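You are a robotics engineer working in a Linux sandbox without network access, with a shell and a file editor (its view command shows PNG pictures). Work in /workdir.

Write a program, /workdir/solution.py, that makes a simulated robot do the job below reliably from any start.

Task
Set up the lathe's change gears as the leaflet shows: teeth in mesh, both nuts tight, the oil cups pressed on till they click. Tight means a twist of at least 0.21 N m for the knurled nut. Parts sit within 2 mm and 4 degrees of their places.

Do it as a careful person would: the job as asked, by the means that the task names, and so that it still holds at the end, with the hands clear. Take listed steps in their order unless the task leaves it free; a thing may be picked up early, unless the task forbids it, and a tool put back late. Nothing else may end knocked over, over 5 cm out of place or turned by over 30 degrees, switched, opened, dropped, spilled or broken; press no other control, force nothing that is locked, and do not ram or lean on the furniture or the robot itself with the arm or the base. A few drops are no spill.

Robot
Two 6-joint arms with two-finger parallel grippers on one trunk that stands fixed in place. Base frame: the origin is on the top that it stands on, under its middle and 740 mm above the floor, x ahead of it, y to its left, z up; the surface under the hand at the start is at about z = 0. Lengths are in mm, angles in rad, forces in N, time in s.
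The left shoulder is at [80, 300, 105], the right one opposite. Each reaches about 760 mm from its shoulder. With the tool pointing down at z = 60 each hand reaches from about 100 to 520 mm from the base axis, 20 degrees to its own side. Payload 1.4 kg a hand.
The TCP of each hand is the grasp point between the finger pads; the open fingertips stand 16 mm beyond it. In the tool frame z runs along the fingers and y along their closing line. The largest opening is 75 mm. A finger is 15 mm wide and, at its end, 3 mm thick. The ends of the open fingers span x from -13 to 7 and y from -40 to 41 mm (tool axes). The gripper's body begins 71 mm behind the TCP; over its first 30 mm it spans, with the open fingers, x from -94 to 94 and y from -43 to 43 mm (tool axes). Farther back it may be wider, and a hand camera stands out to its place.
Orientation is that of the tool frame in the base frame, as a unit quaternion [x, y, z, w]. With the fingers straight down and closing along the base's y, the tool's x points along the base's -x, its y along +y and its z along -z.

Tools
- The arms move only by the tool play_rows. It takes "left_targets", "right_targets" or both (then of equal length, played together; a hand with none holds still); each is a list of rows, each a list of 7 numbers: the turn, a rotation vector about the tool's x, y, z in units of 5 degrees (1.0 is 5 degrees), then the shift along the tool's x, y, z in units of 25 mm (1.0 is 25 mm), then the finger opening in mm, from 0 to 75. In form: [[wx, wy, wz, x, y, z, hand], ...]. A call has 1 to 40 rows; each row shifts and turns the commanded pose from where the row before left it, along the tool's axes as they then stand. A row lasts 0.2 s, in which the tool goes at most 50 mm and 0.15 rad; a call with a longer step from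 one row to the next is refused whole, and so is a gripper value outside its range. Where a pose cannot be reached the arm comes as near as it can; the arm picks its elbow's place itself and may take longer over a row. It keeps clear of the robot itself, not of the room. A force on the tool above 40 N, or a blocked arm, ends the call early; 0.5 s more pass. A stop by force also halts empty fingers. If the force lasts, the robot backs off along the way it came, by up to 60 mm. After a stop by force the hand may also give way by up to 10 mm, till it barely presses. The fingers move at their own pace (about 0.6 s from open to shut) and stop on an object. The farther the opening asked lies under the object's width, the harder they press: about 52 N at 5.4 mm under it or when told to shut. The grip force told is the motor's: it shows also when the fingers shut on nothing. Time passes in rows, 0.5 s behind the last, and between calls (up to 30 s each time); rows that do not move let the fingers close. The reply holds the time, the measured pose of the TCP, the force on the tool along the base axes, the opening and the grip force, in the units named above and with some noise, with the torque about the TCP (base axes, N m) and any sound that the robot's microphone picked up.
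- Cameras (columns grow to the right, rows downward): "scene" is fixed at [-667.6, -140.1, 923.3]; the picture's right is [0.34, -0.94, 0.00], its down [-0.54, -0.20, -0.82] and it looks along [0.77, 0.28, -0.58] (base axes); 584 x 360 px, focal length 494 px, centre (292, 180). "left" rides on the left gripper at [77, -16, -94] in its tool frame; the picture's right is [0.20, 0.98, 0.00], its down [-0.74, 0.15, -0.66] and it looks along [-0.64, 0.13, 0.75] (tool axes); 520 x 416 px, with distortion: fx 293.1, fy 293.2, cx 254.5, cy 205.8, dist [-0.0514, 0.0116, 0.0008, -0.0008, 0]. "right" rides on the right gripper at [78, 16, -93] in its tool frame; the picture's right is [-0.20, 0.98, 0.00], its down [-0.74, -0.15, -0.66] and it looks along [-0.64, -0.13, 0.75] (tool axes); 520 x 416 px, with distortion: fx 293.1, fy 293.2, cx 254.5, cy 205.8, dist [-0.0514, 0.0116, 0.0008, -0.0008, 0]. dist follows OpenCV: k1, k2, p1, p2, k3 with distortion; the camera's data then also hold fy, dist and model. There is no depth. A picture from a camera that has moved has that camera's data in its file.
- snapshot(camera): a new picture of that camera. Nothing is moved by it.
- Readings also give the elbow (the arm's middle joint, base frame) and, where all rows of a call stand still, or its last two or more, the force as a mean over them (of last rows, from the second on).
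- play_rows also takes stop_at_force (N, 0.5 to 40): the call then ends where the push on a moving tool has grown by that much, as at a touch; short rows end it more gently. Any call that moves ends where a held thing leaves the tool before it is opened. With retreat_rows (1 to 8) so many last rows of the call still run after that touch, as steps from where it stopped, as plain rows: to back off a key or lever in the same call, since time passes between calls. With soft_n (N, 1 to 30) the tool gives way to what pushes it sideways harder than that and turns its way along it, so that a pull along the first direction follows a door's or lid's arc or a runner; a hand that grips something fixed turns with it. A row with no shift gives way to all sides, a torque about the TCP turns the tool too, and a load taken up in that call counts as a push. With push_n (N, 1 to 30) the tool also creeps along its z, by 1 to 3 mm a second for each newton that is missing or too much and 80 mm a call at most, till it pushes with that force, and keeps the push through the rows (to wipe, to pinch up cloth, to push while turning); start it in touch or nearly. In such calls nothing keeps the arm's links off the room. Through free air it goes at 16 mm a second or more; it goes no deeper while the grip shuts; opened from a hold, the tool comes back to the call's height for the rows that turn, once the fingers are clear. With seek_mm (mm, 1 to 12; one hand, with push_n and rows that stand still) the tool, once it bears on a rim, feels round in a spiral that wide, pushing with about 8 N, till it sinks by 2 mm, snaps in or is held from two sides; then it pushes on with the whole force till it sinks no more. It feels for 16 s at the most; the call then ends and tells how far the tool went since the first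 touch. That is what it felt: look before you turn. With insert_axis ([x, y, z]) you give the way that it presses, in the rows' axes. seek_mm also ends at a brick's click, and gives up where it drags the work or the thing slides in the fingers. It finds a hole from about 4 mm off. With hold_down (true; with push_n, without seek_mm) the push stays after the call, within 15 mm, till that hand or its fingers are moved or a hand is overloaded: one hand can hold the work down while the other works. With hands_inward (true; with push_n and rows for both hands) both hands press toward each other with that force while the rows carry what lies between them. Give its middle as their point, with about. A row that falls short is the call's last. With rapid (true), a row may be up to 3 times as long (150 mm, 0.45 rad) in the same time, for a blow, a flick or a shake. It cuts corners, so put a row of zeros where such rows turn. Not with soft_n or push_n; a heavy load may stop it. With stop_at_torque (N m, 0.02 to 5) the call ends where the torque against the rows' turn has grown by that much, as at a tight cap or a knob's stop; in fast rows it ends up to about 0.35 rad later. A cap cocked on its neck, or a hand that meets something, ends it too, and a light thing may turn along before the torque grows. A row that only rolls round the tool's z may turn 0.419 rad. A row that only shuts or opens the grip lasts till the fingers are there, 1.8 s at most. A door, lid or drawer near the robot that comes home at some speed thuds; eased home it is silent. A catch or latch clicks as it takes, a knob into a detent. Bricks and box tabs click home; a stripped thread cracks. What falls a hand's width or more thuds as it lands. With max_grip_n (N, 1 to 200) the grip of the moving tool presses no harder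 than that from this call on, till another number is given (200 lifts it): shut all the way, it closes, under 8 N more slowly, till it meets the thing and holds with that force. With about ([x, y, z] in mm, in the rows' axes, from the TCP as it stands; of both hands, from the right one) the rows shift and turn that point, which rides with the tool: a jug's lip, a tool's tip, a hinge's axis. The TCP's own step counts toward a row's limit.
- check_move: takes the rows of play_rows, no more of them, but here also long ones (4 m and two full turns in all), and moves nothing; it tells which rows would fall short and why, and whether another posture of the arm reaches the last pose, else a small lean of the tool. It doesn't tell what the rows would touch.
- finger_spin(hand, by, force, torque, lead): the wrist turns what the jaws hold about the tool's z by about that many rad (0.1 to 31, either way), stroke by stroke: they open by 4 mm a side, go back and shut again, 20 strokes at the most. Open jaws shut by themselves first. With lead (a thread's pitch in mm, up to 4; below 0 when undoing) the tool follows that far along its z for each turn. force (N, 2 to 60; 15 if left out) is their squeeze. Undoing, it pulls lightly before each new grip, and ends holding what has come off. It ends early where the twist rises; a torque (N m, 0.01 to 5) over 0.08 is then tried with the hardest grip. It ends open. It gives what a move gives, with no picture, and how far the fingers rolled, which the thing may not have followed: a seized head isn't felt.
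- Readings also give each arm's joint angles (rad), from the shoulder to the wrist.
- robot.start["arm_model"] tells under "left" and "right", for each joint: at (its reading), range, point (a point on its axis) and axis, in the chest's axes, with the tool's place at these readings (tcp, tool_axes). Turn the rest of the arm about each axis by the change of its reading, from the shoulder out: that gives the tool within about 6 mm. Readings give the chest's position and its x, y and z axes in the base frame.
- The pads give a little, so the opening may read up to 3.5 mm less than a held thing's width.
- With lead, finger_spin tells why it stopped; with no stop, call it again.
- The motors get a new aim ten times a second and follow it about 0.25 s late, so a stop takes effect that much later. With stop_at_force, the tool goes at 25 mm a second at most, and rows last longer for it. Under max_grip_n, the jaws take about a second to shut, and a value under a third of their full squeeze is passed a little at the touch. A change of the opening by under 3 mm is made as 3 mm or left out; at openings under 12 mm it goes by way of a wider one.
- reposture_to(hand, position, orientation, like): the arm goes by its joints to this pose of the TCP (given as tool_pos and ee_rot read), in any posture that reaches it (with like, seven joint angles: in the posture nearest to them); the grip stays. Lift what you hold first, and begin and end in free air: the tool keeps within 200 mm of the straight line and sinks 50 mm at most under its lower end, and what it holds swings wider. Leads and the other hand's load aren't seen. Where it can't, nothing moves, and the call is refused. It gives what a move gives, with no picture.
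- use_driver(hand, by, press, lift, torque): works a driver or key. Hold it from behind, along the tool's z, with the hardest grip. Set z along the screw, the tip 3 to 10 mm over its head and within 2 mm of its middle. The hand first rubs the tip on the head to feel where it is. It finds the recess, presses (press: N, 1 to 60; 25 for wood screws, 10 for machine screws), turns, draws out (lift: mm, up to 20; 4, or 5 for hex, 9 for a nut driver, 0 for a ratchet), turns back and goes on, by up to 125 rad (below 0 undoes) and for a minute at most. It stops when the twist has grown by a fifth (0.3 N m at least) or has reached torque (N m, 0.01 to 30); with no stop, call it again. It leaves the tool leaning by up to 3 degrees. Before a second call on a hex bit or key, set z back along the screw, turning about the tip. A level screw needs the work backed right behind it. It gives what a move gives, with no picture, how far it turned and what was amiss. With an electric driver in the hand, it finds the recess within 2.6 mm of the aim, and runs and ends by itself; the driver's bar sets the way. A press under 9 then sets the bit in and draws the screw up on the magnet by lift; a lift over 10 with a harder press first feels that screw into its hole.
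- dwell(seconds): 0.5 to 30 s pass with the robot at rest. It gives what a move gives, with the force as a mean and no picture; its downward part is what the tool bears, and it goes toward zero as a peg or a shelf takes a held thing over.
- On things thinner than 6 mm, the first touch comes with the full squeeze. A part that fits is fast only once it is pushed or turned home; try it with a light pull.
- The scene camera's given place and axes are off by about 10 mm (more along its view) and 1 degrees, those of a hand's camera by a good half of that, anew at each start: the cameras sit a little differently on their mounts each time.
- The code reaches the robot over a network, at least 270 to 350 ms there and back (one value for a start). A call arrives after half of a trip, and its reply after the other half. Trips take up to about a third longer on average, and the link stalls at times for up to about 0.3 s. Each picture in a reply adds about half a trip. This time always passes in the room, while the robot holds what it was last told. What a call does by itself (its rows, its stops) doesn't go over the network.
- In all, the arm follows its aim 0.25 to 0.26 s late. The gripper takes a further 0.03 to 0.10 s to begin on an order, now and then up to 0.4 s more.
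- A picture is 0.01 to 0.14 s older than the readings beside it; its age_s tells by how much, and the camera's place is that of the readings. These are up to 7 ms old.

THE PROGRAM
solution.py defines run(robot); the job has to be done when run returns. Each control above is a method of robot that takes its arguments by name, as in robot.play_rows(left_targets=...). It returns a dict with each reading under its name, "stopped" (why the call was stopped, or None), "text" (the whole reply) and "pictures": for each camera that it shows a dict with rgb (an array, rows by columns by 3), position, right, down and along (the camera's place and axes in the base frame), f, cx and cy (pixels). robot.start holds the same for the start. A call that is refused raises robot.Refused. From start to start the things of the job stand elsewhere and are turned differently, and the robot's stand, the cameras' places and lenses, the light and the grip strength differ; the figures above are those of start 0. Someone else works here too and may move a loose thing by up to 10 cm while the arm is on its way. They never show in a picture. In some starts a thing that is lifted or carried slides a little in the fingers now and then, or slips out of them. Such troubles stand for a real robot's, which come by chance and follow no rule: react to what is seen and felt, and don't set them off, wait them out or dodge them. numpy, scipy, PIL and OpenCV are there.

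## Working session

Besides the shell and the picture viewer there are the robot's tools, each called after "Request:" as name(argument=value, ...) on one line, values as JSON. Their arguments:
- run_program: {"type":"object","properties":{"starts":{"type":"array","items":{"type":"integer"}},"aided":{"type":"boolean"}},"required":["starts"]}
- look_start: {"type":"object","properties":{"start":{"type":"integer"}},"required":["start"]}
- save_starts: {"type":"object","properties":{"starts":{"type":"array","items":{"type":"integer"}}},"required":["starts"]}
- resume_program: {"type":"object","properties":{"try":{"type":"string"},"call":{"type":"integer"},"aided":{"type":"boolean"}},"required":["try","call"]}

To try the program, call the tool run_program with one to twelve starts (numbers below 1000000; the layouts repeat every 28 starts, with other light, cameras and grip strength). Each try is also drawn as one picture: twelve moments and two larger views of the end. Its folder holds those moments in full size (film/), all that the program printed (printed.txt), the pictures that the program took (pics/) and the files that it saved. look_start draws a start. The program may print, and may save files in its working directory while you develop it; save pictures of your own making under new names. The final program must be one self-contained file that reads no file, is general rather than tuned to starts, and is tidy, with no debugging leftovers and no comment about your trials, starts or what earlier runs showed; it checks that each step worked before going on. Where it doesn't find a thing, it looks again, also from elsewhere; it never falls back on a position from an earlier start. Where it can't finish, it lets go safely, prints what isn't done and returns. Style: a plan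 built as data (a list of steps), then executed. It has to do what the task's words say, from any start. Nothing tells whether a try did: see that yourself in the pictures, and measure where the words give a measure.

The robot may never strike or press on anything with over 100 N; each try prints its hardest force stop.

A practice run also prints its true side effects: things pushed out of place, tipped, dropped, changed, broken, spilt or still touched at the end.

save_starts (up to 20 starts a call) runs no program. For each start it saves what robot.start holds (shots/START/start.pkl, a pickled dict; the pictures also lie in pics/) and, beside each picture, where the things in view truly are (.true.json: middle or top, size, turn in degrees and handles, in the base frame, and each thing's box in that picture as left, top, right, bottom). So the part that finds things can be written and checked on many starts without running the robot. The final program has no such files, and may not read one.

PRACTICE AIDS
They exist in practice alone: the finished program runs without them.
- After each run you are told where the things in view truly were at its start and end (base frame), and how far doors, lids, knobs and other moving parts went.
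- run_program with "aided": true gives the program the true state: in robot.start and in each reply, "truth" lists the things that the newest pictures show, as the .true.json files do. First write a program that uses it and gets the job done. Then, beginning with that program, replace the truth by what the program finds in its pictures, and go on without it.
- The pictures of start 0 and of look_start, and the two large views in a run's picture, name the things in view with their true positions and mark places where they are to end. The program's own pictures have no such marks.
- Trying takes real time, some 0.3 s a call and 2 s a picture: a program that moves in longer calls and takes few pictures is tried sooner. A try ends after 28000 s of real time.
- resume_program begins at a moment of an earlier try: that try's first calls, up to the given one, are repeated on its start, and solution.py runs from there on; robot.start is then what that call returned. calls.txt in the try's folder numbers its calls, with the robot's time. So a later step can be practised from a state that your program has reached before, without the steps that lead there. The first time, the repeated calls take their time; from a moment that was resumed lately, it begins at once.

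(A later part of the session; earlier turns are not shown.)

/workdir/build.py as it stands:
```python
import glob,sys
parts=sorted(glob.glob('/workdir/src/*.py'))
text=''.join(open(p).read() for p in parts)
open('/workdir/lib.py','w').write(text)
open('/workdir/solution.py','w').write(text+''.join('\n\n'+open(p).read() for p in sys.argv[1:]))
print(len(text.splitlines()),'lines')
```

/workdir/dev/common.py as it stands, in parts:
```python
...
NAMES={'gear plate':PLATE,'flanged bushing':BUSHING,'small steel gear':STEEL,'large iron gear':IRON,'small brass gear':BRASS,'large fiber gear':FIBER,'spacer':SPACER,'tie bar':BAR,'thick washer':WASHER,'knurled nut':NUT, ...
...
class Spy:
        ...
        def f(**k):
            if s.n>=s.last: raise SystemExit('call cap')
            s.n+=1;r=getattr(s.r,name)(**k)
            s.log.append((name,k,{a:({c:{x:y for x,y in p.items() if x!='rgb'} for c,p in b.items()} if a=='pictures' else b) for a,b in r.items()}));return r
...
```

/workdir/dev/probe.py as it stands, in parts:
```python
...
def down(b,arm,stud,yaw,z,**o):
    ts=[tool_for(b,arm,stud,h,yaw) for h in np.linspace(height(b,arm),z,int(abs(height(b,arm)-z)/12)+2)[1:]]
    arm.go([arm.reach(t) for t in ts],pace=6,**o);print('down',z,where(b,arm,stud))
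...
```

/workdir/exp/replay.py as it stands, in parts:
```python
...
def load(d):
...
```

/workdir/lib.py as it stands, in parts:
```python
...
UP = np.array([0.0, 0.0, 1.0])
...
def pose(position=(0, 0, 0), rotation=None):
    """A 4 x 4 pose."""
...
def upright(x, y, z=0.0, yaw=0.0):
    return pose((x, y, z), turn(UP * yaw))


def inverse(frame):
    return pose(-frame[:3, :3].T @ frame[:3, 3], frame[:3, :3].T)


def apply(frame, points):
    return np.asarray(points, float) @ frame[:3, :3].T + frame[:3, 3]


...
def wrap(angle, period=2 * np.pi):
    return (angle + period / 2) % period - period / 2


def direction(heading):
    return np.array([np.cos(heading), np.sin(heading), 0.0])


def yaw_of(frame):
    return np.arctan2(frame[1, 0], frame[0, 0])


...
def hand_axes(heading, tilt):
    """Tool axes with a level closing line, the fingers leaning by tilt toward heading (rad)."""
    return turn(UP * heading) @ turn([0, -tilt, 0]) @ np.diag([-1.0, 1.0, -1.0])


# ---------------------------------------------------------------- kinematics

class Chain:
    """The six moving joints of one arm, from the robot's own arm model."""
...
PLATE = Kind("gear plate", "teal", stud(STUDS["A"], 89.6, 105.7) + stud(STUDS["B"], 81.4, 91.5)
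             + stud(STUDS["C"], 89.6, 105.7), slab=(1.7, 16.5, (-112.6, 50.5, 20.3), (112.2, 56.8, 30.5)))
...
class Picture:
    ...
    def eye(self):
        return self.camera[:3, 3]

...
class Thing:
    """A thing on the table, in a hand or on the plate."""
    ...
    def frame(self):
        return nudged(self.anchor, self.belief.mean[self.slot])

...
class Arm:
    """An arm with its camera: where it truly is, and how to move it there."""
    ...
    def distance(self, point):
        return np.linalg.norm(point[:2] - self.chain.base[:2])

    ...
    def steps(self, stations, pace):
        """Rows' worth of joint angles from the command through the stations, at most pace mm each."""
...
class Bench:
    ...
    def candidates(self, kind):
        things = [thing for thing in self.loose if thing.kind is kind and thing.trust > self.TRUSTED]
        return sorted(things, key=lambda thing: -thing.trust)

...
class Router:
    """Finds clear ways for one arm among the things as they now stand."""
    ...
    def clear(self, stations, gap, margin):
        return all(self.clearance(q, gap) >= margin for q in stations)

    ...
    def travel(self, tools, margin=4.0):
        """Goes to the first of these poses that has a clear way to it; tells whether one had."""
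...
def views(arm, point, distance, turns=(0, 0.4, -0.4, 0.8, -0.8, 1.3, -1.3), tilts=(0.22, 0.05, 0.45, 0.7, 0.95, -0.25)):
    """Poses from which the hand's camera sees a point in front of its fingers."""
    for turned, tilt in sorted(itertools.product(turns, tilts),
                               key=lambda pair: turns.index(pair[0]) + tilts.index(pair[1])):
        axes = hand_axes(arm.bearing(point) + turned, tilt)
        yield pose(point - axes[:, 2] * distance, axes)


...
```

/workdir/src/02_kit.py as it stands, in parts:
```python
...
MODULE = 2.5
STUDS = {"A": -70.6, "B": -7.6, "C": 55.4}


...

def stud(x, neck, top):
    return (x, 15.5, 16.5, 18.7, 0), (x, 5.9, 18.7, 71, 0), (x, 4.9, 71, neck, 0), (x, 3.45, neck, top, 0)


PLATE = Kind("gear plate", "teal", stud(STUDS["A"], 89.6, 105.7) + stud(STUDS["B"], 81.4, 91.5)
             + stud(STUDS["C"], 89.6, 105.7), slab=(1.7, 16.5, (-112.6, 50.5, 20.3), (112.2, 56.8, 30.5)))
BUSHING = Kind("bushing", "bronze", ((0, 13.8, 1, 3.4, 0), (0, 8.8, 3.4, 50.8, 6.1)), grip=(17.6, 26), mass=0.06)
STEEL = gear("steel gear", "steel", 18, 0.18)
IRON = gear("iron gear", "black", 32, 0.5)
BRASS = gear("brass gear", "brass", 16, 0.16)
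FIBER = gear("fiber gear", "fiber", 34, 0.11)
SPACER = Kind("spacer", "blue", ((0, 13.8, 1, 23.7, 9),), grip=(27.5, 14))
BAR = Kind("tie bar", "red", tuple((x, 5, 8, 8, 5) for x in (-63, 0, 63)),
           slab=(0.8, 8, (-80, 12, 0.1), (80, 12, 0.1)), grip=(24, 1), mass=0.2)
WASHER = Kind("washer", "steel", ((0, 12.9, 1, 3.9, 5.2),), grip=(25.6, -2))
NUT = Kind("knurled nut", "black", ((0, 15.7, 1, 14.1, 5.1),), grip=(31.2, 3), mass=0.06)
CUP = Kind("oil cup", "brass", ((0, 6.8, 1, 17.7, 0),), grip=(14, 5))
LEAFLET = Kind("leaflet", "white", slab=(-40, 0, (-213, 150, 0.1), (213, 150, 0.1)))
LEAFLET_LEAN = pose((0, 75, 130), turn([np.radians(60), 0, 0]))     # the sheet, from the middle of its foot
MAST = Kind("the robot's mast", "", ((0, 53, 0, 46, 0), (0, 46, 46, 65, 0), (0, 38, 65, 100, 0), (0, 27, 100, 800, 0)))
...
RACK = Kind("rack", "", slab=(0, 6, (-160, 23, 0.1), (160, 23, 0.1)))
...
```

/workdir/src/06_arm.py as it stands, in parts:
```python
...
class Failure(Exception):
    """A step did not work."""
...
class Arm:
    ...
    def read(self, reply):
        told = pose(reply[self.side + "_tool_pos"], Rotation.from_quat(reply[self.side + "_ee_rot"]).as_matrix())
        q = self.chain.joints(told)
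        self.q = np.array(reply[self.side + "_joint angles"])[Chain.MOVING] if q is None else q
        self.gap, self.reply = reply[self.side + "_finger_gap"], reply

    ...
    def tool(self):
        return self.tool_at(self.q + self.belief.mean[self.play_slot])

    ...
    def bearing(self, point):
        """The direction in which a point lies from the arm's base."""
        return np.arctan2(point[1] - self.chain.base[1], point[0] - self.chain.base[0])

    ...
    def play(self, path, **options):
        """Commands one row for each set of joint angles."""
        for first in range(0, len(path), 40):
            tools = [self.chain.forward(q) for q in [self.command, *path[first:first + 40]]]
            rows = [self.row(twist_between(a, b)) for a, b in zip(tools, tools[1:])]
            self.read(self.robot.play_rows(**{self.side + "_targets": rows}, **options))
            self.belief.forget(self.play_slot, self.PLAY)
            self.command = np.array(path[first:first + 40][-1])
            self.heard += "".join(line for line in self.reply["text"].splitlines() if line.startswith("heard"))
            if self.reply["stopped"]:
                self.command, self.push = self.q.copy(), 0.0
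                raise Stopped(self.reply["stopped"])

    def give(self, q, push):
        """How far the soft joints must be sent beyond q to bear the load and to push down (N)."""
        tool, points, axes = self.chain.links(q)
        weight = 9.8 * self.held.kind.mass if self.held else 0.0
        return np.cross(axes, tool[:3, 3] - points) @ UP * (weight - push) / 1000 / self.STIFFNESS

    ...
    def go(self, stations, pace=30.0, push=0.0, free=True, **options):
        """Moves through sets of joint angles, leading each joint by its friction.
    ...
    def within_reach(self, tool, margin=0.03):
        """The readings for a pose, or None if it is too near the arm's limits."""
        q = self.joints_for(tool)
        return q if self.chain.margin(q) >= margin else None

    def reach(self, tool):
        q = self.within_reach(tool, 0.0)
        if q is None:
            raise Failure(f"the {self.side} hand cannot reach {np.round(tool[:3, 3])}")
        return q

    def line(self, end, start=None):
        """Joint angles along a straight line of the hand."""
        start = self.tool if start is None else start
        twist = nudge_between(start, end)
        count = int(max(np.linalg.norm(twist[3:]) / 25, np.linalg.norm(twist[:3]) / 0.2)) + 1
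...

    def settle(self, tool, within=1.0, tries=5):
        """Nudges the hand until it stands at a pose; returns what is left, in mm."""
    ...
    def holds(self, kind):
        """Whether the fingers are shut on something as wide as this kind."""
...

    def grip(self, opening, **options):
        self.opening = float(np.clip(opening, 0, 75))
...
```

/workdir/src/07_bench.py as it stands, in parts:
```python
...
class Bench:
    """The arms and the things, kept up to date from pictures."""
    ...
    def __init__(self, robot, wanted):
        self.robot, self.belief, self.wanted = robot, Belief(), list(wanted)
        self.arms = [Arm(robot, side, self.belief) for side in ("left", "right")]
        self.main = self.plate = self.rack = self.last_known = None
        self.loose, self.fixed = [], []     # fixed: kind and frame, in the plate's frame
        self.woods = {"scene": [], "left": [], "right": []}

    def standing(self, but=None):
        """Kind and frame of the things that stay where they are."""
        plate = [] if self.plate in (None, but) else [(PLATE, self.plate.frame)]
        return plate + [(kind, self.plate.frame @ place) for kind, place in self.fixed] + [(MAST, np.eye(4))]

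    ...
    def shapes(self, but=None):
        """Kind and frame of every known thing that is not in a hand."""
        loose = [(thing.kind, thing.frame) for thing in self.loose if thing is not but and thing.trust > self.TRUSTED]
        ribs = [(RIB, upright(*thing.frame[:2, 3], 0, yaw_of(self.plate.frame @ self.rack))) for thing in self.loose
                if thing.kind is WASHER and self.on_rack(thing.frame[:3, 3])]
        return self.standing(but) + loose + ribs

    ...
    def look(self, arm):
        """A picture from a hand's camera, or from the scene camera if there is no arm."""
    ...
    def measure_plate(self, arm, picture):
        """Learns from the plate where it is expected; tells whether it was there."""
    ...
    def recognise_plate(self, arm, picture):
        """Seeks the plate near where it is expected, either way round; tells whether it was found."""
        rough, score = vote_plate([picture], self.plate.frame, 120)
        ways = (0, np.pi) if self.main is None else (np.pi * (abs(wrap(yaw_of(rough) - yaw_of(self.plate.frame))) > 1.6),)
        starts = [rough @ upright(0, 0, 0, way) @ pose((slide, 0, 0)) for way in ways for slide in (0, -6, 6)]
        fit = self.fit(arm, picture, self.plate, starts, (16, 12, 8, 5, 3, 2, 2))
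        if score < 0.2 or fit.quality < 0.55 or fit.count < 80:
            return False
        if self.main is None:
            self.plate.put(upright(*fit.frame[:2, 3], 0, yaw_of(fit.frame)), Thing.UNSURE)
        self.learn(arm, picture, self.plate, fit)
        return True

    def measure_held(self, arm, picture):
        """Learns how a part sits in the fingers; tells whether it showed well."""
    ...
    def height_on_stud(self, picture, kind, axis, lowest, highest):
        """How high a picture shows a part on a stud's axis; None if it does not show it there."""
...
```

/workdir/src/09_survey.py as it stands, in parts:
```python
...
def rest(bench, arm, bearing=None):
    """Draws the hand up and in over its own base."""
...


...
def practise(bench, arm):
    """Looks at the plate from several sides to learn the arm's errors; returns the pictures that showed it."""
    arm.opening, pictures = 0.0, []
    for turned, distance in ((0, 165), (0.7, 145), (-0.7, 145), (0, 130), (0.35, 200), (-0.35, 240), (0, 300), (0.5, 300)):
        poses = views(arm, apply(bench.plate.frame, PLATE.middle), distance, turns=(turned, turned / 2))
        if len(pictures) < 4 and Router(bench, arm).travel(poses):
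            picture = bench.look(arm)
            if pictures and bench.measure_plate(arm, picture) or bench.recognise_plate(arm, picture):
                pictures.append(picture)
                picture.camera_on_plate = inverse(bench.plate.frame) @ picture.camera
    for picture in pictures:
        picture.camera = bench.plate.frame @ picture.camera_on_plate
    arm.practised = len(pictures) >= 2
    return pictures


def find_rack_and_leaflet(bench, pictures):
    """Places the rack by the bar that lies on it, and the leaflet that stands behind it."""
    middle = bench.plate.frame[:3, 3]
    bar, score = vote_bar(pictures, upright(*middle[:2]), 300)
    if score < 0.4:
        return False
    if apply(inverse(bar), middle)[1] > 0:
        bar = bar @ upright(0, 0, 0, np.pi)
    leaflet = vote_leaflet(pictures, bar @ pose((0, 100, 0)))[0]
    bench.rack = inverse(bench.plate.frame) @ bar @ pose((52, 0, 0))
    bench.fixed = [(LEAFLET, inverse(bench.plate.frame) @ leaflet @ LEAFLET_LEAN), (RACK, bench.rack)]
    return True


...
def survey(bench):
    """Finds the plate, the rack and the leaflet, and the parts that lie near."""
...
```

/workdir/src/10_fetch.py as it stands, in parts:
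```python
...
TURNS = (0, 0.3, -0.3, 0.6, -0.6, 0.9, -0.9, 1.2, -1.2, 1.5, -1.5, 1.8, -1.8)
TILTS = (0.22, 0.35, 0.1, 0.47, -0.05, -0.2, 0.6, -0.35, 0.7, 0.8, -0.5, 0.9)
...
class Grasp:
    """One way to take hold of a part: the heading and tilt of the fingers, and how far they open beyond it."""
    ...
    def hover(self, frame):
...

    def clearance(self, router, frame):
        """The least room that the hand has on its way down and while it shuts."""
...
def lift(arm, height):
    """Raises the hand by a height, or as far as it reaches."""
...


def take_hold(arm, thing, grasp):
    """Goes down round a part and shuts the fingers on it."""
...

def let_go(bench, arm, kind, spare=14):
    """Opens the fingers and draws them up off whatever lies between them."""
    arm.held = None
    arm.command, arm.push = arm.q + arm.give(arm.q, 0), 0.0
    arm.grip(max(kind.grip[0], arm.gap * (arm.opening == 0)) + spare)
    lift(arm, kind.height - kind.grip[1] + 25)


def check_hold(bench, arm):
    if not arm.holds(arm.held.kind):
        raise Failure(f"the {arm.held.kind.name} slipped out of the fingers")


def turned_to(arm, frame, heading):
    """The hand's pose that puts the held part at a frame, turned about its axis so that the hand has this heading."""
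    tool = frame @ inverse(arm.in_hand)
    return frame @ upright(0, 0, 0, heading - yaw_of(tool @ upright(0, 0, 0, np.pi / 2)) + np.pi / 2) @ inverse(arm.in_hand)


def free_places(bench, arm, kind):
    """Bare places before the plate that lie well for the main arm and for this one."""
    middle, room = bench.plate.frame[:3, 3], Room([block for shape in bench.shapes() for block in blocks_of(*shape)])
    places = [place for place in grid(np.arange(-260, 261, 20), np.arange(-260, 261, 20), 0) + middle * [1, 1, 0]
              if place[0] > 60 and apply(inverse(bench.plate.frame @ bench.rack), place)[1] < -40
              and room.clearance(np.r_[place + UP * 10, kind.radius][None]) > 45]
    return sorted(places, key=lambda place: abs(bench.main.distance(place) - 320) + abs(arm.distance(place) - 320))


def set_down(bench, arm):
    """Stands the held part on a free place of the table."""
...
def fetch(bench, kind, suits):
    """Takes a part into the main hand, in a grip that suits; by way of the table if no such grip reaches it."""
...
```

```bash
cd /workdir && awk '/^def show/{f=0} /^def stroke|^def run/{f=1} f' runs/036*/solution.py 2>/dev/null | tail -50; ls runs/036*; cat runs/036*/printed.txt | tail -40; cat runs/037*/printed.txt runs/038*/printed.txt| cut -c1-260 | tail -30
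```

```text
def travel(arm,tool,clear=165):
    t0=arm.tool;st=[]
    def up(t):
        for tilt in np.arange(0,.8,.05):
            u=pose((t[0,3],t[1,3],max(clear,t[2,3])),t[:3,:3]@turn([0,-tilt,0]))
            if arm.chain.margin(arm.joints_for(u))>.05: return u
        return t
    a,b=up(t0),up(tool)
    def vert(t,u):
        o=[]
        for z in np.linspace(t[2,3],u[2,3],int((u[2,3]-t[2,3])/20)+2)[1:-1]:
            for tilt in np.arange(0,.8,.05):
                q=arm.joints_for(pose((t[0,3],t[1,3],z),t[:3,:3]@turn([0,-tilt,0])))
                if arm.chain.margin(q)>.05: o.append(q);break
        return o
    arm.go(vert(t0,a)+[arm.reach(a),arm.reach(b)]+vert(tool,b)[::-1]+[arm.reach(tool)])
def setup(robot,side='left'):
    b=Bench(Spy(robot));arm=b.arms[side=='right']
    arm.mount,q=find_mount(Picture(robot.start['pictures'][side],arm.told_mount),arm.gap)
    for t in pickle.load(open('/workdir/allt.pkl','rb'))[LAYOUT].values():
        if t['name'] in NAMES:
            th=Thing(b.belief,NAMES[t['name']],upright(*t['centre'][:2],15 if t['name'] in('tie bar','thick washer') else 0,np.radians(t['yaw'])))
            if th.kind is PLATE: b.plate=th;b.belief.forget(th.slot,[.003,.003,.01,.5,.5,.3])
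            else: b.loose.append(th)
    p=b.plate.frame[:3,3];h=az(arm,p)
    for dh,t,back,z in((0,.25,60,165),(.7,.3,20,150),(-.7,.3,20,150),(0,.05,10,135)):
        d=np.array([np.cos(h+dh),np.sin(h+dh),0]);travel(arm,pose(p-d*back+UP*z,hand_axes(h+dh,t)),150)
        pic=arm.picture();print('plate',b.measure(arm,pic,b.plate),round(b.last.quality,2))
    return b,arm
def run(robot):
    b=restore(robot,'034_start1',416);arm=b.arms[0];stud='C'
    y0=yaw_of(inverse(b.plate.frame)@arm.tool@arm.in_hand)
    ok=[y for y in y0+np.arange(-2.2,2.2,.05) if arm.chain.margin(arm.joints_for(tool_for(b,arm,stud,90,y)))>.15]
    lo,hi=min(ok),max(ok);print('range',lo-y0,hi-y0);z=90.5;y=y0
    def sweep(a,c,z0,z1,step,f=0,**o):
        n=int(abs(c-a)/step)+1;qs=[arm.reach(tool_for(b,arm,stud,z0+(z1-z0)*k/n,a+(c-a)*k/n)) for k in range(n+1)]
        g=give(arm,arm.tool[:3,3],-UP*f);path=[arm.leading(p,q)+g for p,q in zip(qs,qs[1:])]
        path=arm.steps(path[:1],20)+path[1:]
        return arm.play(path,**o)
    for k in range(16):
        t=arm.reply['time']
        done=not sweep(y,lo,z,z-.8,.13,2,stop_at_torque=.3,max_grip_n=25);T=arm.reply['left_torque']
        print(k,where(b,arm,stud),'T',T,'gap',arm.gap,short(arm,'knurled nut'))
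        if done: said(arm);checkpoint(b,'tight');break
        z-=1.5*(y-lo)/6.28
        arm.resume();arm.grip(46);sweep(lo,hi,z,z,.13);print('   back',where(b,arm,stud));arm.grip(0);y=hi
    for k in range(3):
        y=yaw_of(inverse(b.plate.frame)@arm.tool@arm.in_hand);y=lo+(y-lo+.3)%(2*np.pi)-.3
        if y-.2<lo: break
        sweep(y,y-.15,z,z,.03,0);print(where(b,arm,stud),'T',arm.reply['left_torque'],short(arm,'knurled nut','gear plate'));said(arm)
calls.txt
ck_463.pkl
film
film.png
pics
printed.txt
solution.py
range -2.0500000000000007 1.949999999999985
0 at [-1.9 -0.3 90.5] lean 0.3 yaw -126.5 F [ 2.3 -2.   2.1] lag [-0.8 -0.2 -3.2] None T [-0.22, -0.12, 0.05] gap 30.5 [([333.0, 106.0, 97.0], 90.0, 0)]
   back at [ 3.   0.6 90.7] lean 0.6 yaw 97.6 F [ 3.8 -2.7  0.8] lag [1.  1.  0.6] None
1 at [-4.4  0.4 89.7] lean 1.0 yaw -127.8 F [ 2.4 -2.6  1.7] lag [-1.9  1.1 -2.6] None T [-0.23, -0.14, 0.06] gap 31.2 [([333.0, 106.0, 96.0], -138.0, 0)]
   back at [ 2.8 -0.2 90.3] lean 0.6 yaw 97.3 F [ 4.8 -1.7  1.9] lag [-0.6  1.4 -0.1] None
2 at [-3.8  0.3 89.2] lean 0.9 yaw -128.0 F [ 1.7 -2.8  2.5] lag [-1.5  1.3 -3.1] None T [-0.31, -0.17, 0.06] gap 30.7 [([333.0, 106.0, 95.0], -5.0, 0)]
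   back at [ 3.1 -0.7 89.2] lean 0.8 yaw 97.2 F [ 4.1 -2.   1.4] lag [1.  0.5 0.2] None
3 at [-3.5 -0.  87.7] lean 0.9 yaw -129.0 F [ 3.8 -3.2  2.6] lag [-1.1  1.3 -2.5] None T [-0.16, 0.04, 0.07] gap 31.2 [([333.0, 106.0, 94.0], 125.0, 0)]
   back at [ 3.4 -2.5 88.5] lean 0.7 yaw 97.3 F [ 4.2 -2.   1.5] lag [ 1.1  0.1 -0.1] None
4 at [-4.   0.1 87.5] lean 0.8 yaw -128.5 F [ 2.9 -2.4  2.3] lag [-1.7  0.9 -3.3] None T [-0.21, -0.12, 0.07] gap 31.0 [([333.0, 106.0, 94.0], -103.0, 0)]
   back at [ 2.4  0.  87.7] lean 0.6 yaw 97.6 F [ 4.5 -2.2  1.2] lag [ 0.6  0.4 -0.3] None
5 at [-4.3 -0.2 86.3] lean 1.0 yaw -128.4 F [ 1.7 -1.9  2.1] lag [-1.4  0.8 -3. ] None T [-0.27, -0.14, 0.12] gap 30.7 [([333.0, 106.0, 93.0], 28.0, 0)]
   back at [ 1.7 -0.3 86.9] lean 0.6 yaw 97.0 F [ 4.1 -2.   1.6] lag [-0.5  0.7 -0.5] None
6 at [-2.9 -0.3 85.6] lean 0.7 yaw -128.6 F [ 1.7 -3.7  3.1] lag [-0.6  1.3 -3.3] None T [-0.27, -0.01, 0.06] gap 31.2 [([333.0, 106.0, 92.0], 159.0, 0)]
   back at [ 1.9 -3.2 86.2] lean 0.4 yaw 96.7 F [ 4.9 -1.8  1.8] lag [ 2.4 -0.8 -0.9] None
7 at [-1.3 -0.9 84.6] lean 0.5 yaw -129.1 F [ 1.5 -3.4  1.9] lag [ 0.8  1.9 -3.3] None T [-0.18, -0.18, 0.09] gap 30.5 [([333.0, 106.0, 91.0], -67.0, 0)]
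   back at [ 0.5 -2.3 85.6] lean 0.1 yaw 97.9 F [ 2.9 -2.6  0.6] lag [ 1.5 -1.  -1.4] None
8 at [-1.4 -0.8 84.4] lean 0.6 yaw -128.7 F [ 2. -3.  3.] lag [ 1.2  2.5 -3.8] None T [-0.23, -0.03, 0.09] gap 30.7 [([333.0, 106.0, 90.0], 62.0, 0)]
   back at [-0.2 -3.5 84.4] lean 0.1 yaw 96.7 F [ 4.6 -2.5  1.2] lag [ 2.6 -1.7 -1.3] None
9 at [-2.  -0.8 83.3] lean 0.6 yaw -96.7 F [-0.2  0.7  0.5] lag [2.4 3.  2.6] stopped in row 29 (left hand): the torque grew by the amount asked; the commanded pose is now the measured one T [0.05, 0.09, -0.18] gap 30.5 [([333.0, 106.0, 89.0], -120.0, 0)]
   TEXT: stopped in row 29 (left hand): the torque grew by the amount asked; the commanded pose is now the measured one
== checkpoint tight 463
at [-1.  -0.3 83.3] lean 0.3 yaw -99.8 F [0.9 0.  2. ] lag [1.7 0.9 0.9] None T [-0.05, -0.1, 0.44] [([373.0, 145.0, 53.0], -136.0, 0), ([333.0, 106.0, 89.0], -120.0, 0)]
   TEXT: 
at [-0.7 -0.3 83.3] lean 0.2 yaw -103.0 F [ 3.  -0.2  1.2] lag [ 0.6 -0.5  0.8] None T [-0.09, -0.09, 0.42] [([373.0, 145.0, 53.0], -136.0, 0), ([333.0, 106.0, 89.0], -121.0, 0)]
   TEXT: 
at [-0.1  0.  83.4] lean 0.6 yaw -106.4 F [ 3.6 -1.9  2.9] lag [0.8 0.2 0.7] None T [-0.05, -0.05, 0.42] [([373.0, 145.0, 53.0], -136.0, 0), ([333.0, 106.0, 89.0], -121.0, 0)]
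   TEXT: 
31N at [ 0.8 -2.3 72.7] lean 0.1 yaw -165.7 F [-2.2  1.7 29.4] lag [-33.   16.5 -64.9] None gap 13.9 {}
32N at [ 0.6 -1.9 70.1] lean 0.1 yaw -165.7 F [-2.7  0.7 31. ] lag [-33.9  16.7 -65.6] None gap 13.9 {}
32N at [ 0.9 -1.7 69.6] lean 0.1 yaw -165.7 F [-4.2  2.6 29.9] lag [-34.6  17.4 -67.8] None gap 13.7 {}
[([379.0, 150.0, 92.0], 56.0, 0)]
[([379.0, 150.0, 92.0], 56.0, 0)]
0N h 94.2 Fz 1.1 grip 51.3 left joints allow a turn about the tool's z of: [2.094, -2.094] [([380.0, 149.0, 103.0], [93.0, 113.0])]
2N h 92.2 Fz 1.8 grip 50.7 left joints allow a turn about the tool's z of: [2.094, -2.094] [([378.0, 149.0, 101.0], [91.0, 110.0])]
3N h 88.5 Fz 2.9 grip 51.4 left joints allow a turn about the tool's z of: [2.094, -2.094] [([378.0, 150.0, 97.0], [88.0, 107.0])]
4N h 84.3 Fz 1.7 grip 51.1 left joints allow a turn about the tool's z of: [2.094, -2.094] [([378.0, 150.0, 94.0], [84.0, 103.0])]
4N h 84.1 Fz 6.7 grip 51.0 left joints allow a turn about the tool's z of: [2.094, -2.094] [([378.0, 150.0, 93.0], [84.0, 103.0])]
6N h 84.0 Fz 5.2 grip 51.2 left joints allow a turn about the tool's z of: [2.094, -2.094] [([378.0, 150.0, 93.0], [84.0, 103.0])]
9N h 83.8 Fz 8.7 grip 50.9 left joints allow a turn about the tool's z of: [2.094, -2.094] [([378.0, 150.0, 93.0], [84.0, 103.0])]
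12N h 83.3 Fz 12.4 grip 51.1 left joints allow a turn about the tool's z of: [2.094, -2.094] [([378.0, 150.0, 93.0], [83.0, 103.0])]
15N h 82.9 Fz 13.6 grip 51.0 left joints allow a turn about the tool's z of: [2.094, -2.094] [([378.0, 150.0, 93.0], [83.0, 103.0])]
18N h 81.5 Fz 16.1 grip 50.9 left joints allow a turn about the tool's z of: [2.094, -2.094] | heard: snap [([378.0, 150.0, 92.0], [83.0, 101.0])]
21N h 81.1 Fz 20.2 grip 50.8 left joints allow a turn about the tool's z of: [2.094, -2.094] [([379.0, 150.0, 92.0], [83.0, 101.0])]
24N h 80.8 Fz 21.6 grip 50.7 left joints allow a turn about the tool's z of: [2.094, -2.094] [([379.0, 150.0, 92.0], [83.0, 101.0])]
27N h 78.7 Fz 24.9 grip 51.9 left joints allow a turn about the tool's z of: [2.094, -2.094] [([379.0, 150.0, 92.0], [83.0, 101.0])]
82.97421139100986
top 0N z 106.3 F [-0.5 -0.6  0.2] left joints allow a turn about the tool's z of: [2.094, -2.094] [([379.0, 150.0, 92.0], [83.0, 101.0])]
top 2N z 106.1 F [ 1.7 -0.3  1.3] left joints allow a turn about the tool's z of: [2.094, -2.094] [([379.0, 150.0, 92.0], [83.0, 101.0])]
top 4N z 105.0 F [-1.9  1.7  1. ] left joints allow a turn about the tool's z of: [2.094, -2.094] [([379.0, 150.0, 92.0], [83.0, 101.0])]
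top 8N z 101.2 F [0.4 0.5 4.3] left joints allow a turn about the tool's z of: [2.094, -1.92] [([379.0, 150.0, 92.0], [83.0, 101.0])]
top 12N z 100.8 F [ 1.8 -1.2 11.6] left joints allow a turn about the tool's z of: [2.094, -1.92] [([379.0, 150.0, 92.0], [83.0, 101.0])]
top 16N z 100.4 F [ 0.5 -0.4 13.7] left joints allow a turn about the tool's z of: [2.094, -1.92] [([378.0, 150.0, 92.0], [83.0, 101.0])]
top 20N z 100.0 F [ 1.9 -2.4 19.6] left joints allow a turn about the tool's z of: [2.094, -1.92] [([378.0, 150.0, 92.0], [83.0, 101.0])]
top 24N z 99.7 F [ 2.7 -0.5 20.9] left joints allow a turn about the tool's z of: [2.094, -1.92] [([378.0, 150.0, 92.0], [83.0, 101.0])]
top 28N z 98.2 F [ 3.4 -1.4 24.5] left joints allow a turn about the tool's z of: [2.094, -1.92] [([378.0, 150.0, 92.0], [83.0, 101.0])]
top 32N z 97.8 F [ 4.6 -2.  29. ] left joints allow a turn about the tool's z of: [2.094, -1.92] [([378.0, 150.0, 92.0], [83.0, 101.0])]
top 36N z 94.1 F [ 1.8 -1.  29.7] left joints allow a turn about the tool's z of: [2.094, -1.92] [([378.0, 150.0, 92.0], [83.0, 101.0])]
```

```bash
cd /workdir && python - <<'EOF'
s=open('src/07_bench.py').read()
s=s.replace("        self.loose, self.fixed = [], []     # fixed: kind and frame, in the plate's frame\n","        self.loose, self.fitted, self.fixtures = [], [], [(MAST, np.eye(4))]\n")
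s=s.replace("for kind, place in self.fixed] + [(MAST, np.eye(4))]","for kind, place in self.fitted] + self.fixtures")
s=s.replace("self.plate.frame @ self.rack","self.rack")
s=s.replace('''        if self.main is None:
            self.plate.put''','''        if self.main in (None, arm):
            self.plate.put''')
open('src/07_bench.py','w').write(s)
s=open('src/09_survey.py').read()
s=s.replace('''    bench.rack = inverse(bench.plate.frame) @ bar @ pose((52, 0, 0))
    bench.fixed = [(LEAFLET, inverse(bench.plate.frame) @ leaflet @ LEAFLET_LEAN), (RACK, bench.rack)]
''','''    bench.rack = bar @ pose((52, 0, 0))
    bench.fixtures += [(LEAFLET, leaflet @ LEAFLET_LEAN), (RACK, bench.rack)]
''')
s=s.replace('''                picture.camera_on_plate = inverse(bench.plate.frame) @ picture.camera
    for picture in pictures:
        picture.camera = bench.plate.frame @ picture.camera_on_plate
''','''                cameras.append(inverse(bench.plate.frame) @ picture.camera)
    for picture, camera in zip(pictures, cameras):
        picture.camera = bench.plate.frame @ camera
''').replace("arm.opening, pictures = 0.0, []","arm.opening, pictures, cameras = 0.0, [], []")
open('src/09_survey.py','w').write(s)
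s=open('src/10_fetch.py').read()
s=s.replace("bench.plate.frame @ bench.rack","bench.rack")
s=s.replace('''    tool = frame @ inverse(arm.in_hand)
    return frame @ upright(0, 0, 0, heading - yaw_of(tool @ upright(0, 0, 0, np.pi / 2)) + np.pi / 2) @ inverse(arm.in_hand)
''','''    return frame @ upright(0, 0, 0, heading - heading_of(frame @ inverse(arm.in_hand))) @ inverse(arm.in_hand)
''')
s=s.replace("def check_hold(bench, arm):","def check_hold(arm):").replace("check_hold(bench, arm)","check_hold(arm)").replace("def let_go(bench, arm,","def let_go(arm,").replace("let_go(bench, arm,","let_go(arm,")
open('src/10_fetch.py','w').write(s)
s=open('src/01_math.py').read()
s=s.replace('''

# ---------------------------------------------------------------- kinematics''','''

def heading_of(tool):
    return np.arctan2(-tool[0, 1], tool[1, 1])


# ---------------------------------------------------------------- kinematics''')
open('src/01_math.py','w').write(s)
s=open('src/02_kit.py').read()
s=s.replace("grip=(14, 5))","grip=(14, 7))")
s=s.replace('''STUDS = {"A": -70.6, "B": -7.6, "C": 55.4}
''','''STUDS = {"A": -70.6, "B": -7.6, "C": 55.4}      # along the plate
TIPS = {"A": 105.7, "B": 91.5, "C": 105.7}
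''')
s=s.replace('''def stud(x, neck, top):
''','''def stud(name, neck):
    x, top = STUDS[name], TIPS[name]
''').replace('''stud(STUDS["A"], 89.6, 105.7) + stud(STUDS["B"], 81.4, 91.5)
             + stud(STUDS["C"], 89.6, 105.7), slab''','''stud("A", 89.6) + stud("B", 81.4) + stud("C", 89.6),
             slab''')
open('src/02_kit.py','w').write(s)
s=open('src/06_arm.py').read()
s=s.replace('''            self.read(self.robot.play_rows(**{self.side + "_targets": rows}, **options))
''','''            try:
                self.read(self.robot.play_rows(**{self.side + "_targets": rows}, **options))
            except self.robot.Refused as refusal:
                raise Failure(f"a move was refused: {refusal}") from refusal
''')
open('src/06_arm.py','w').write(s)
EOF
cat > src/11_fitting.py <<'EOF'


# ---------------------------------------------------------------- putting a part on its stud

class Fitting:
    """One step of the plan: a part's way from the table to its seat. Heights are those of its underside."""

    HOVER = 117.0
    BUSHING_TOP = 69.5
    THREAD_TOP, PITCH = 91.0, 1.5
    SINK = 0.2          # mm by which the readings sink for each newton of push
    # What is tried, in turn, where a part sticks: the radius of a stirring circle (mm) and the push (N).
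    REMEDIES = ((1.2, 2), (2.2, 3), (3.2, 3), (1.0, 7), (4.2, 3), (1.0, 12), (0.5, 18))

    def __init__(self, bench, step):
        self.bench, self.arm, self.step, self.kind, self.seat = bench, bench.main, step, step.kind, step.seat
        self.entry = self.BUSHING_TOP if self.kind.rounds[-1][4] > 8 else TIPS["A" if self.kind is BAR else step.stud]
        self.yaw, self.aside, self.in_hand = 0.0, np.zeros(2), np.eye(4)
        self.found_at, self.visited, self.fast = None, False, False

    # ---- poses

    @property
    def axis(self):
        return self.bench.plate.frame @ upright(STUDS[self.step.stud], 0)

    @property
    def place(self):
        """The part in the hand, from the foot of the stud."""
        return inverse(self.axis) @ self.arm.tool @ self.arm.in_hand

    @property
    def height(self):
        return self.place[2, 3] + self.SINK * self.arm.push

    def tool_for(self, height, turned=0.0, aside=(0, 0)):
        return self.axis @ upright(*(self.aside + aside), height, self.yaw + turned) @ inverse(self.arm.in_hand)

    def yaws(self, in_hand):
        """The part's turns on the stud at which the hand has room from above it down to its seat."""
        arm, router = self.arm, Router(self.bench, self.arm)
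        ahead = arm.bearing(self.axis[:3, 3]) - heading_of(self.axis @ inverse(in_hand))
        for yaw in sorted((0, np.pi), key=lambda each: abs(wrap(each - ahead))) if self.kind.slab else ahead + np.array(TURNS):
            stations = [arm.within_reach(self.axis @ upright(0, 0, height, yaw) @ inverse(in_hand), 0.06)
                        for height in (self.HOVER, (self.HOVER + self.seat) / 2, self.seat)]
            if all(q is not None and router.clearance(q, self.kind.grip[0] + 14, loaded=False) > 0.5 for q in stations):
                yield yaw

    def suits(self, in_hand):
        return -0.25 < -np.arcsin(in_hand[0, 2]) * -1 < 0.62 and in_hand[2, 2] < 0 and any(True for _ in self.yaws(in_hand))

    def arc(self, sense, height, gap, roll):
        """The hand's way round the stud as far as it can go, in steps of roll (rad)."""
        router, stations = Router(self.bench, self.arm), []
        while len(stations) * roll < 4.2:
            q = self.arm.within_reach(self.tool_for(height, sense * roll * (len(stations) + 1)), 0.1)
            if q is None or router.clearance(q, gap, loaded=False) < 0:
                break
            stations.append(q)
        return stations

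    # ---- getting the part onto the stud

    def line_up(self):
        """Carries the part over the stud and measures both there."""
        bench, arm, self.aside = self.bench, self.arm, np.zeros(2)
        for self.yaw in itertools.islice(self.yaws(arm.in_hand), 5):
            if not Router(bench, arm).travel([self.tool_for(self.HOVER)], margin=0):
                continue
            self.visited = True
            check_hold(arm)
            picture = bench.look(arm)
            if not bench.measure_held(arm, picture):
                continue
            if bench.measure_plate(arm, picture) or bench.recognise_plate(arm, picture):
                if np.linalg.norm(self.place[:2, 3]) < 15 and arm.within_reach(self.tool_for(self.seat)) is not None:
                    break
        else:
            raise Failure(f"the {self.kind.name} could not be lined up with the stud")
        if self.entry < 80:
            arm.settle(self.tool_for(self.HOVER - 4), 1.5)
            arm.go(arm.line(self.tool_for(self.entry + 8)), pace=10)
        arm.settle(self.tool_for(self.entry + 4), 0.8)

    def descend(self, height, push):
        self.arm.go([self.arm.reach(self.tool_for(height))], pace=5, push=push, free=False)
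        check_hold(self.arm)

    def stir(self, radius, push):
        """Circles the part round the stud's axis, and rocks it about that axis, while pressing it down."""
        height, rock = self.height - 1, 2.0 / self.kind.teeth if self.kind.teeth else radius / 100
        tools = [self.tool_for(height, rock * np.sin(2 * angle), radius * direction(angle)[:2])
                 for angle in np.arange(1, 13) * np.pi / 6]
        self.arm.go([self.arm.reach(tool) for tool in [*tools, self.tool_for(height)]], pace=15, push=push, free=False)
        check_hold(self.arm)

    def lower(self, goal):
        """Slides the part down to a height, stirring it and pressing harder where it sticks."""
        push, remedies = 0.0, list(self.REMEDIES)
        while self.height > goal + 2:
            before = self.height
            self.descend(max(before - (8 if before > self.entry - 4 else 14), goal - 3), push)
            if self.height < before - 3:
                remedies = list(self.REMEDIES)
            elif self.height > goal + 2:
                if not remedies:
                    raise Failure(f"the {self.kind.name} sticks {self.height - goal:.0f} mm above its seat")
                radius, push = remedies.pop(0)
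                self.stir(radius, push)

    # ---- the ways of bringing a part home

    def slide_on(self):
        self.lower(self.seat)
        self.descend(self.height - 3, push=6)
        self.fast = True

    def drop_on_dogs(self):
        """Turns the gear until the pockets under it fall over the dogs of the gear below."""
        self.lower(self.seat + 4)
        self.descend(self.seat - 1, push=2)
        riding, roll = self.height, 0.08
        for sense in (-1, 1):
            stations = self.arc(sense, self.seat - 1, self.kind.grip[0] + 14, roll)
            while stations and self.height > max(riding - 2.6, self.seat + 1):
                self.arm.go(stations[:10], pace=15, push=2, free=False)
                check_hold(self.arm)
                self.yaw, stations = self.yaw + sense * roll * len(stations[:10]), stations[10:]
        self.descend(self.height - 3, push=6)
        self.fast = True

    def screw_on(self):
        """Runs the nut down its thread stroke by stroke, and tightens it."""
        arm, roll, gap = self.arm, 0.13, self.kind.grip[0] + 15
        self.lower(self.THREAD_TOP)
        height = min(self.height, self.THREAD_TOP)
        for _ in range(30):
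            stations = self.arc(-1, height - 1, gap, roll)
            try:
                arm.go(stations[:1], pace=20, push=2, free=False, max_grip_n=25)
                arm.go(stations[1:], pace=20, push=2, free=False, stop_at_torque=0.3)
            except Stopped as stop:
                if "torque" not in str(stop):
                    raise
                self.yaw = yaw_of(self.place)
                if self.tighten():
                    return
            check_hold(arm)
            height = max(height - self.PITCH * roll * len(stations) / (2 * np.pi), self.seat)
            self.yaw = yaw_of(self.place)
            arm.command, arm.push = arm.q.copy(), 0.0
            arm.grip(gap)
            stations = self.arc(1, height + 0.5, gap, roll)
            arm.go(stations, pace=20)
            self.yaw += roll * len(stations)
            arm.grip(0)
        raise Failure("the nut does not come tight")

    def tighten(self):
        """Turns the nut on slowly until the pads would slip; tells whether it withstood enough."""
        stations = self.arc(-1, self.height, self.kind.grip[0], 0.04)[:5]
        self.arm.play([q + self.arm.give(q, 1) for q in stations])
        self.fast = len(stations) == 5 and self.arm.reply[self.arm.side + "_torque"][2] > 0.3
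        return self.fast

    def snap_on(self):
        """Presses the cup harder and harder until it clicks."""
        self.arm.heard = ""
        self.lower(self.seat + 1)
        for push in range(6, 28, 3):
            if not self.arm.heard:
                self.descend(self.height - 1, push)
        self.fast = self.fast or bool(self.arm.heard)

    # ---- checking, and trying again

    def inspect(self):
        """Looks how high the part is on the stud, from a second side if it does not seem to be home."""
        bench, arm, top = self.bench, self.arm, self.axis @ pose(UP * (self.seat + self.kind.height))
        for turned in (0, 0.7, -0.7):
            poses = views(arm, top[:3, 3], max(140 - top[2, 3], 55), turns=(turned, turned / 2))
            if not turned or Router(bench, arm).travel(poses):
                picture = bench.look(arm)
                bench.measure_plate(arm, picture)
                earlier, self.found_at = self.found_at, bench.height_on_stud(picture, self.kind, self.axis, self.seat - 2.5, self.entry + 3)
                if self.found_at is not None and (self.home or earlier is not None and abs(earlier - self.found_at) < 1.5):
                    break
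                self.found_at = earlier if self.found_at is None else self.found_at

    @property
    def home(self):
        return self.found_at is not None and abs(self.found_at - self.seat) < 1.8

    def take_again(self):
        """Takes hold of the part where it sits on the stud."""
        thing = Thing(self.bench.belief, self.kind, self.axis @ upright(0, 0, self.found_at))
        grasp = self.grasp_on_stud(thing)
        take_hold(self.arm, thing, grasp)
        self.yaw, self.aside, self.visited = yaw_of(self.place), np.zeros(2), True

    def grasp_on_stud(self, thing):
        arm, router = self.arm, Router(self.bench, self.arm)
        for tilt, turned in itertools.product(TILTS[:4], (0, np.pi) if self.kind.slab else TURNS):
            grasp = Grasp(arm, self.kind, turned + (yaw_of(self.axis) if self.kind.slab else arm.bearing(self.axis[:3, 3])), tilt, 16)
            arm.opening = grasp.opening
            if grasp.clearance(router, thing.frame) > 0 and router.travel([grasp.hover(thing.frame)], margin=0):
                return grasp
        raise Failure(f"there is no clear way to the {self.kind.name} on its stud")

    def withdraw(self):
        """Leaves the part if it is on the stud, and brings the hands up; looks at the stud if they were there."""
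        self.found_at = None
        for arm in self.bench.arms:
            if arm.held and not arm.holds(self.kind):
                arm.held, self.bench.last_known = None, arm.tool[:3, 3] * [1, 1, 0]
            threaded = arm is self.arm and np.linalg.norm(self.place[:2, 3]) < 8 and self.height < self.entry - 3
            if arm.held and not threaded:
                lift(arm, 15)
            elif arm.tool[2, 3] < 150 or arm.held:
                let_go(arm, self.kind)
        if self.visited and not self.arm.held:
            self.visited = False
            lift(self.arm, max(140 - self.arm.tool[2, 3], 1))
            self.inspect()

    def carry_out(self):
        bench, arm = self.bench, self.arm
        for attempt in range(8):
            try:
                for each in bench.arms:
                    if each.held and (each is not arm or attempt % 2 == 0 or not self.suits(arm.in_hand)):
                        set_down(bench, each)
                if self.found_at is not None:
                    self.take_again()
                else:
                    if not arm.held:
                        fetch(bench, self.kind, self.suits)
                    self.line_up()
                self.step.way(self)
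            except Failure as trouble:
                print(f"Trouble: {trouble}.")
            with contextlib.suppress(Failure):
                self.withdraw()
            if self.home and (self.fast or self.step.way is Fitting.slide_on):
                bench.fitted.append((self.kind, upright(STUDS[self.step.stud], 0, self.seat)))
                bench.wanted.remove(self.kind)
                bench.last_known = None
                return
        raise Failure(f"the {self.kind.name} could not be fitted on stud {self.step.stud}")
EOF
cat > src/12_plan.py <<'EOF'


# ---------------------------------------------------------------- the plan

@dataclass(frozen=True)
class Step:
    kind: Kind
    stud: str
    seat: float         # the height of the part's underside when it is home
    way: object = Fitting.slide_on


PLAN = [
    Step(BUSHING, "A", 18.5), Step(BUSHING, "B", 18.5), Step(BUSHING, "C", 18.5),
    Step(STEEL, "A", 21.7), Step(IRON, "B", 21.7), Step(SPACER, "C", 21.7),
    Step(SPACER, "A", 45.4), Step(BRASS, "B", 45.4, Fitting.drop_on_dogs), Step(FIBER, "C", 45.4),
    Step(BAR, "B", 70.0), Step(WASHER, "A", 78.0), Step(WASHER, "C", 78.0),
    Step(NUT, "A", 82.0, Fitting.screw_on), Step(NUT, "C", 82.0, Fitting.screw_on),
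    Step(CUP, "A", 97.2, Fitting.snap_on), Step(CUP, "B", 83.0, Fitting.snap_on), Step(CUP, "C", 97.2, Fitting.snap_on),
]


def clear_hands(bench):
    """Sets down whatever is still held and draws both arms back."""
    for arm in bench.arms:
        with contextlib.suppress(Failure):
            if arm.held:
                set_down(bench, arm)
        with contextlib.suppress(Failure):
            rest(bench, arm)


def run(robot):
    bench, to_do = Bench(robot, [step.kind for step in PLAN]), list(PLAN)
    try:
        survey(bench)
        while to_do:
            Fitting(bench, to_do[0]).carry_out()
            to_do.pop(0)
    except Failure as trouble:
        print(f"Giving up: {trouble}.")
    clear_hands(bench)
    print("Not done: " + ", ".join(f"{step.kind.name} on {step.stud}" for step in to_do) if to_do else "All done.")
EOF
python - <<'EOF'
s=open('/workdir/src/11_fitting.py').read()
s=s.replace('''        return -0.25 < -np.arcsin(in_hand[0, 2]) * -1 < 0.62 and in_hand[2, 2] < 0 and any(True for _ in self.yaws(in_hand))''','''        """Whether the part can be fitted as it sits in the hand."""
        tilt = np.arctan2(-in_hand[0, 2], -in_hand[2, 2])
        return -0.25 < tilt < 0.62 and any(True for _ in self.yaws(in_hand))''')
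s=s.replace("self.yaw, self.aside, self.in_hand = 0.0, np.zeros(2), np.eye(4)","self.yaw, self.aside = 0.0, np.zeros(2)")
open('/workdir/src/11_fitting.py','w').write(s)
EOF
cd /workdir; python build.py; python -c "
from lib import *
ih=inverse(pose((0,0,0),hand_axes(1,.3)));print(np.arctan2(-ih[0,2],-ih[2,2]),heading_of(inverse(ih)))"
```

```text
1930 lines
0.3 1.0
```

```bash
cd /workdir && python - <<'EOF'
s=open('src/10_fetch.py').read()
s=s.replace("    arm.grip(0)\n    if not arm.holds(thing.kind)","    arm.grip(0, max_grip_n=200)\n    if not arm.holds(thing.kind)")
open('src/10_fetch.py','w').write(s)
s=open('src/11_fitting.py').read()
s=s.replace("bench, arm, self.aside = self.bench, self.arm, np.zeros(2)","bench, arm, self.aside, self.fast = self.bench, self.arm, np.zeros(2), False")
open('src/11_fitting.py','w').write(s)
EOF
python build.py; cat > exp/t_plan.py <<'EOF'
import sys;sys.path.insert(0,'/workdir')
import lib
from lib import *
exec(open('/workdir/dev/common.py').read())
ALL=pickle.load(open('/workdir/allt.pkl','rb'))
def tframe(t): return upright(*t['centre'][:2],15 if t['name'] in('tie bar','thick washer') else 0,np.radians(t['yaw']))
class R: pass
ROWS=[0]
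def go(s,st,pace=30,**k):
    if len(st): ROWS[0]+=len(s.steps(st,pace));s.q=np.array(st[-1]);s.command=s.q.copy()
    if s.opening or not s.held and s.gap>45: s.gap=s.opening
def grip(s,o,**k): s.opening=o;s.gap=o or CUR[0].grip[0]
Arm.go=go;Arm.grip=grip
Bench.look=lambda s,a:None;Bench.measure_plate=Bench.measure_held=Bench.measure_part=Bench.recognise_plate=lambda *a:True
Bench.review=lambda s,p:list(s.loose);Bench.height_on_stud=lambda s,p,k,ax,lo,hi:lo+2.5
CUR=[None];LOGS=[]
th=lib.take_hold
def take(arm,thing,g):
    if arm is not B.main or g.tilt!=.22 or g.spare!=24: LOGS.append(f"{thing.kind.name[:4]}:{'H' if arm is not B.main else ''}t{g.tilt}{'s' if g.spare!=24 else ''}r{arm.distance(thing.frame[:3,3]):.0f}")
    th(arm,thing,g)
lib.take_hold=take
sd=lib.set_down
def setd(b,a): sd(b,a);LOGS.append('SET')
lib.set_down=setd
def way(f):
    f.arm.go([f.arm.reach(f.tool_for(f.seat))],5);f.fast=True
    if f.kind in(NUT,BRASS): LOGS.append(f"arc{(len(f.arc(1,f.seat,46,.13))+len(f.arc(-1,f.seat,46,.13)))*.13:.1f}")
for n in [int(a) for a in sys.argv[1:]] or range(28):
    r=R();r.start=pickle.load(open(f'/workdir/shots/{n}/start.pkl','rb'));T=list(ALL[n].values());t0=time.time();ROWS[0]=0;LOGS.clear()
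    B=b=Bench(r,[s.kind for s in PLAN])
    for t in T:
        if t['name'] in NAMES:
            x=Thing(b.belief,NAMES[t['name']],tframe(t));x.trust=1
            if x.kind is PLATE: b.plate=x
            else: b.loose.append(x)
    bar=[t for t in b.loose if t.kind is BAR][0].frame@pose((0,0,-15))
    if apply(inverse(bar),b.plate.frame[:3,3])[1]>0: bar=bar@upright(0,0,0,np.pi)
    b.rack=bar@pose((52,0,0));b.fixtures+=[(LEAFLET,bar@pose((30,95,0))@LEAFLET_LEAN),(RACK,b.rack)]
    b.main=min(b.arms,key=lambda a:a.distance(b.plate.frame[:3,3]))
    for a in b.arms: a.opening=a.gap=0;rest(b,a);a.practised=True
    for s in PLAN:
        CUR[0]=s.kind
        if not b.candidates(s.kind): b.fitted.append((s.kind,upright(STUDS[s.stud],0,s.seat)));continue
        try: Fitting(b,Step(s.kind,s.stud,s.seat,way)).carry_out()
        except Failure as e: print('FAIL',e);break
    print(n,f'{time.time()-t0:.0f}s rows {ROWS[0]} r{b.main.distance(b.plate.frame[:3,3]):.0f}',' '.join(LOGS),flush=True)
EOF
cd exp; (timeout 560 python t_plan.py $(seq 0 13) > ../view/p1.txt 2>&1 &) ; timeout 560 python t_plan.py $(seq 14 27) > ../view/p2.txt 2>&1; sleep 5; cat ../view/p1.txt ../view/p2.txt | uniq -c | cut -c5-330
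```

```text
1930 lines
  1 0 7s rows 924 r338 stee:t0.47r552 spac:t0.6sr557 arc3.9 fibe:t0.47r544 arc3.9 arc3.9 oil :t0.47r546
  1 1 8s rows 998 r349 bush:t0.9r641 SET arc3.9 fibe:t0.35r518 arc3.9 knur:t-0.05r114 arc4.2 oil :t0.47r252
  1 2 8s rows 892 r340 bush:t0.47r539 iron:t0.7r493 SET spac:t0.47r524 bras:t0.47r555 arc3.4 arc3.9 arc3.9
  1 3 6s rows 883 r344 stee:t0.6r583 spac:t0.6r516 arc3.9 fibe:t0.7r605 SET arc3.9 arc3.9
  8 Trouble: the spacer could not be taken in a suitable grip.
  1 FAIL the spacer could not be fitted on stud A
  1 4 72s rows 1070 r271 spac:Ht0.47r206 SET spac:Ht0.22r317 SET spac:Ht0.22r317 SET spac:Ht0.22r317 SET spac:Ht0.22r317 SET spac:Ht0.22r317 SET spac:Ht0.22r317 SET spac:Ht0.22r317 SET spac:Ht0.22r317 SET spac:Ht0.22r317 SET spac:Ht0.22r317 SET spac:Ht0.22r317 SET spac:Ht0.22r317 SET spac:Ht0.22r317 SET spac:Ht0.22r317 SET s
  1 5 7s rows 928 r344 bush:t0.47r542 bush:t0.7r595 SET arc3.9 fibe:t0.8r632 SET arc3.9 arc3.9
  1 6 6s rows 882 r350 bush:t0.35r521 spac:t0.6sr601 bras:t0.35r504 arc3.6 fibe:t0.8r650 SET arc3.9
  1 14 6s rows 884 r337 arc3.9 fibe:t0.7r621 SET arc3.6 arc3.9 oil :t0.47r569
  1 15 7s rows 815 r339 bush:t0.47r542 spac:t0.6r491 arc3.9 fibe:t0.6r579 knur:t-0.2r95 arc0.8 arc3.9 oil :t0.35r516
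  8 Trouble: there is no place to set the iron gear down.
  1 FAIL the iron gear could not be fitted on stud B
  1 16 3s rows 323 r327 bush:t0.35r493 iron:Ht0.22r174
  8 Trouble: there is no clear way to the iron gear.
  1 FAIL the iron gear could not be fitted on stud B
  1 17 38s rows 265 r265 bush:t0.35r521
  1 18 7s rows 881 r333 bras:t0.7r624 SET arc3.9 fibe:t0.47r551 arc3.9 knur:t-0.2r94 arc1.3
  1 19 6s rows 874 r355 stee:t0.7r628 SET iron:t0.35r519 arc3.9 fibe:t0.35r515 arc3.6 arc3.9
  1 20 6s rows 883 r201 spac:t0.1r279 bras:t0.6r578 arc1.4 fibe:t0.35r536 arc3.9 arc3.9
  8 Trouble: there is no clear way to the fiber gear.
  1 FAIL the fiber gear could not be fitted on stud C
  1 21 4s rows 444 r342 bush:t0.35r500 bush:t0.47r536 stee:t0.47r546 arc3.9
  1 22 7s rows 940 r333 stee:t0.8r642 SET iron:t0.6r519 bras:t0.6r594 arc3.4 fibe:t0.47r538 arc3.9 arc3.9
  8 Trouble: there is no clear way to the steel gear.
  1 FAIL the steel gear could not be fitted on stud A
  1 23 2s rows 197 r323 bush:t0.35r505
  1 24 7s rows 889 r309 bush:t0.35r501 iron:t0.7r544 SET arc3.9 fibe:t0.6r585 arc3.9 arc3.9
  1 25 6s rows 845 r330 arc3.9 fibe:t0.47r541 arc3.9 knur:t0.35r522 arc3.6
  1 26 7s rows 906 r328 bush:t0.35r510 arc3.9 fibe:t0.8r644 SET knur:t0.35r483 arc3.6 oil :t-0.2r101
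  1 27 5s rows 874 r343 bush:t0.7r619 SET arc3.9 arc3.9 arc3.9 oil :t0.47r566
```

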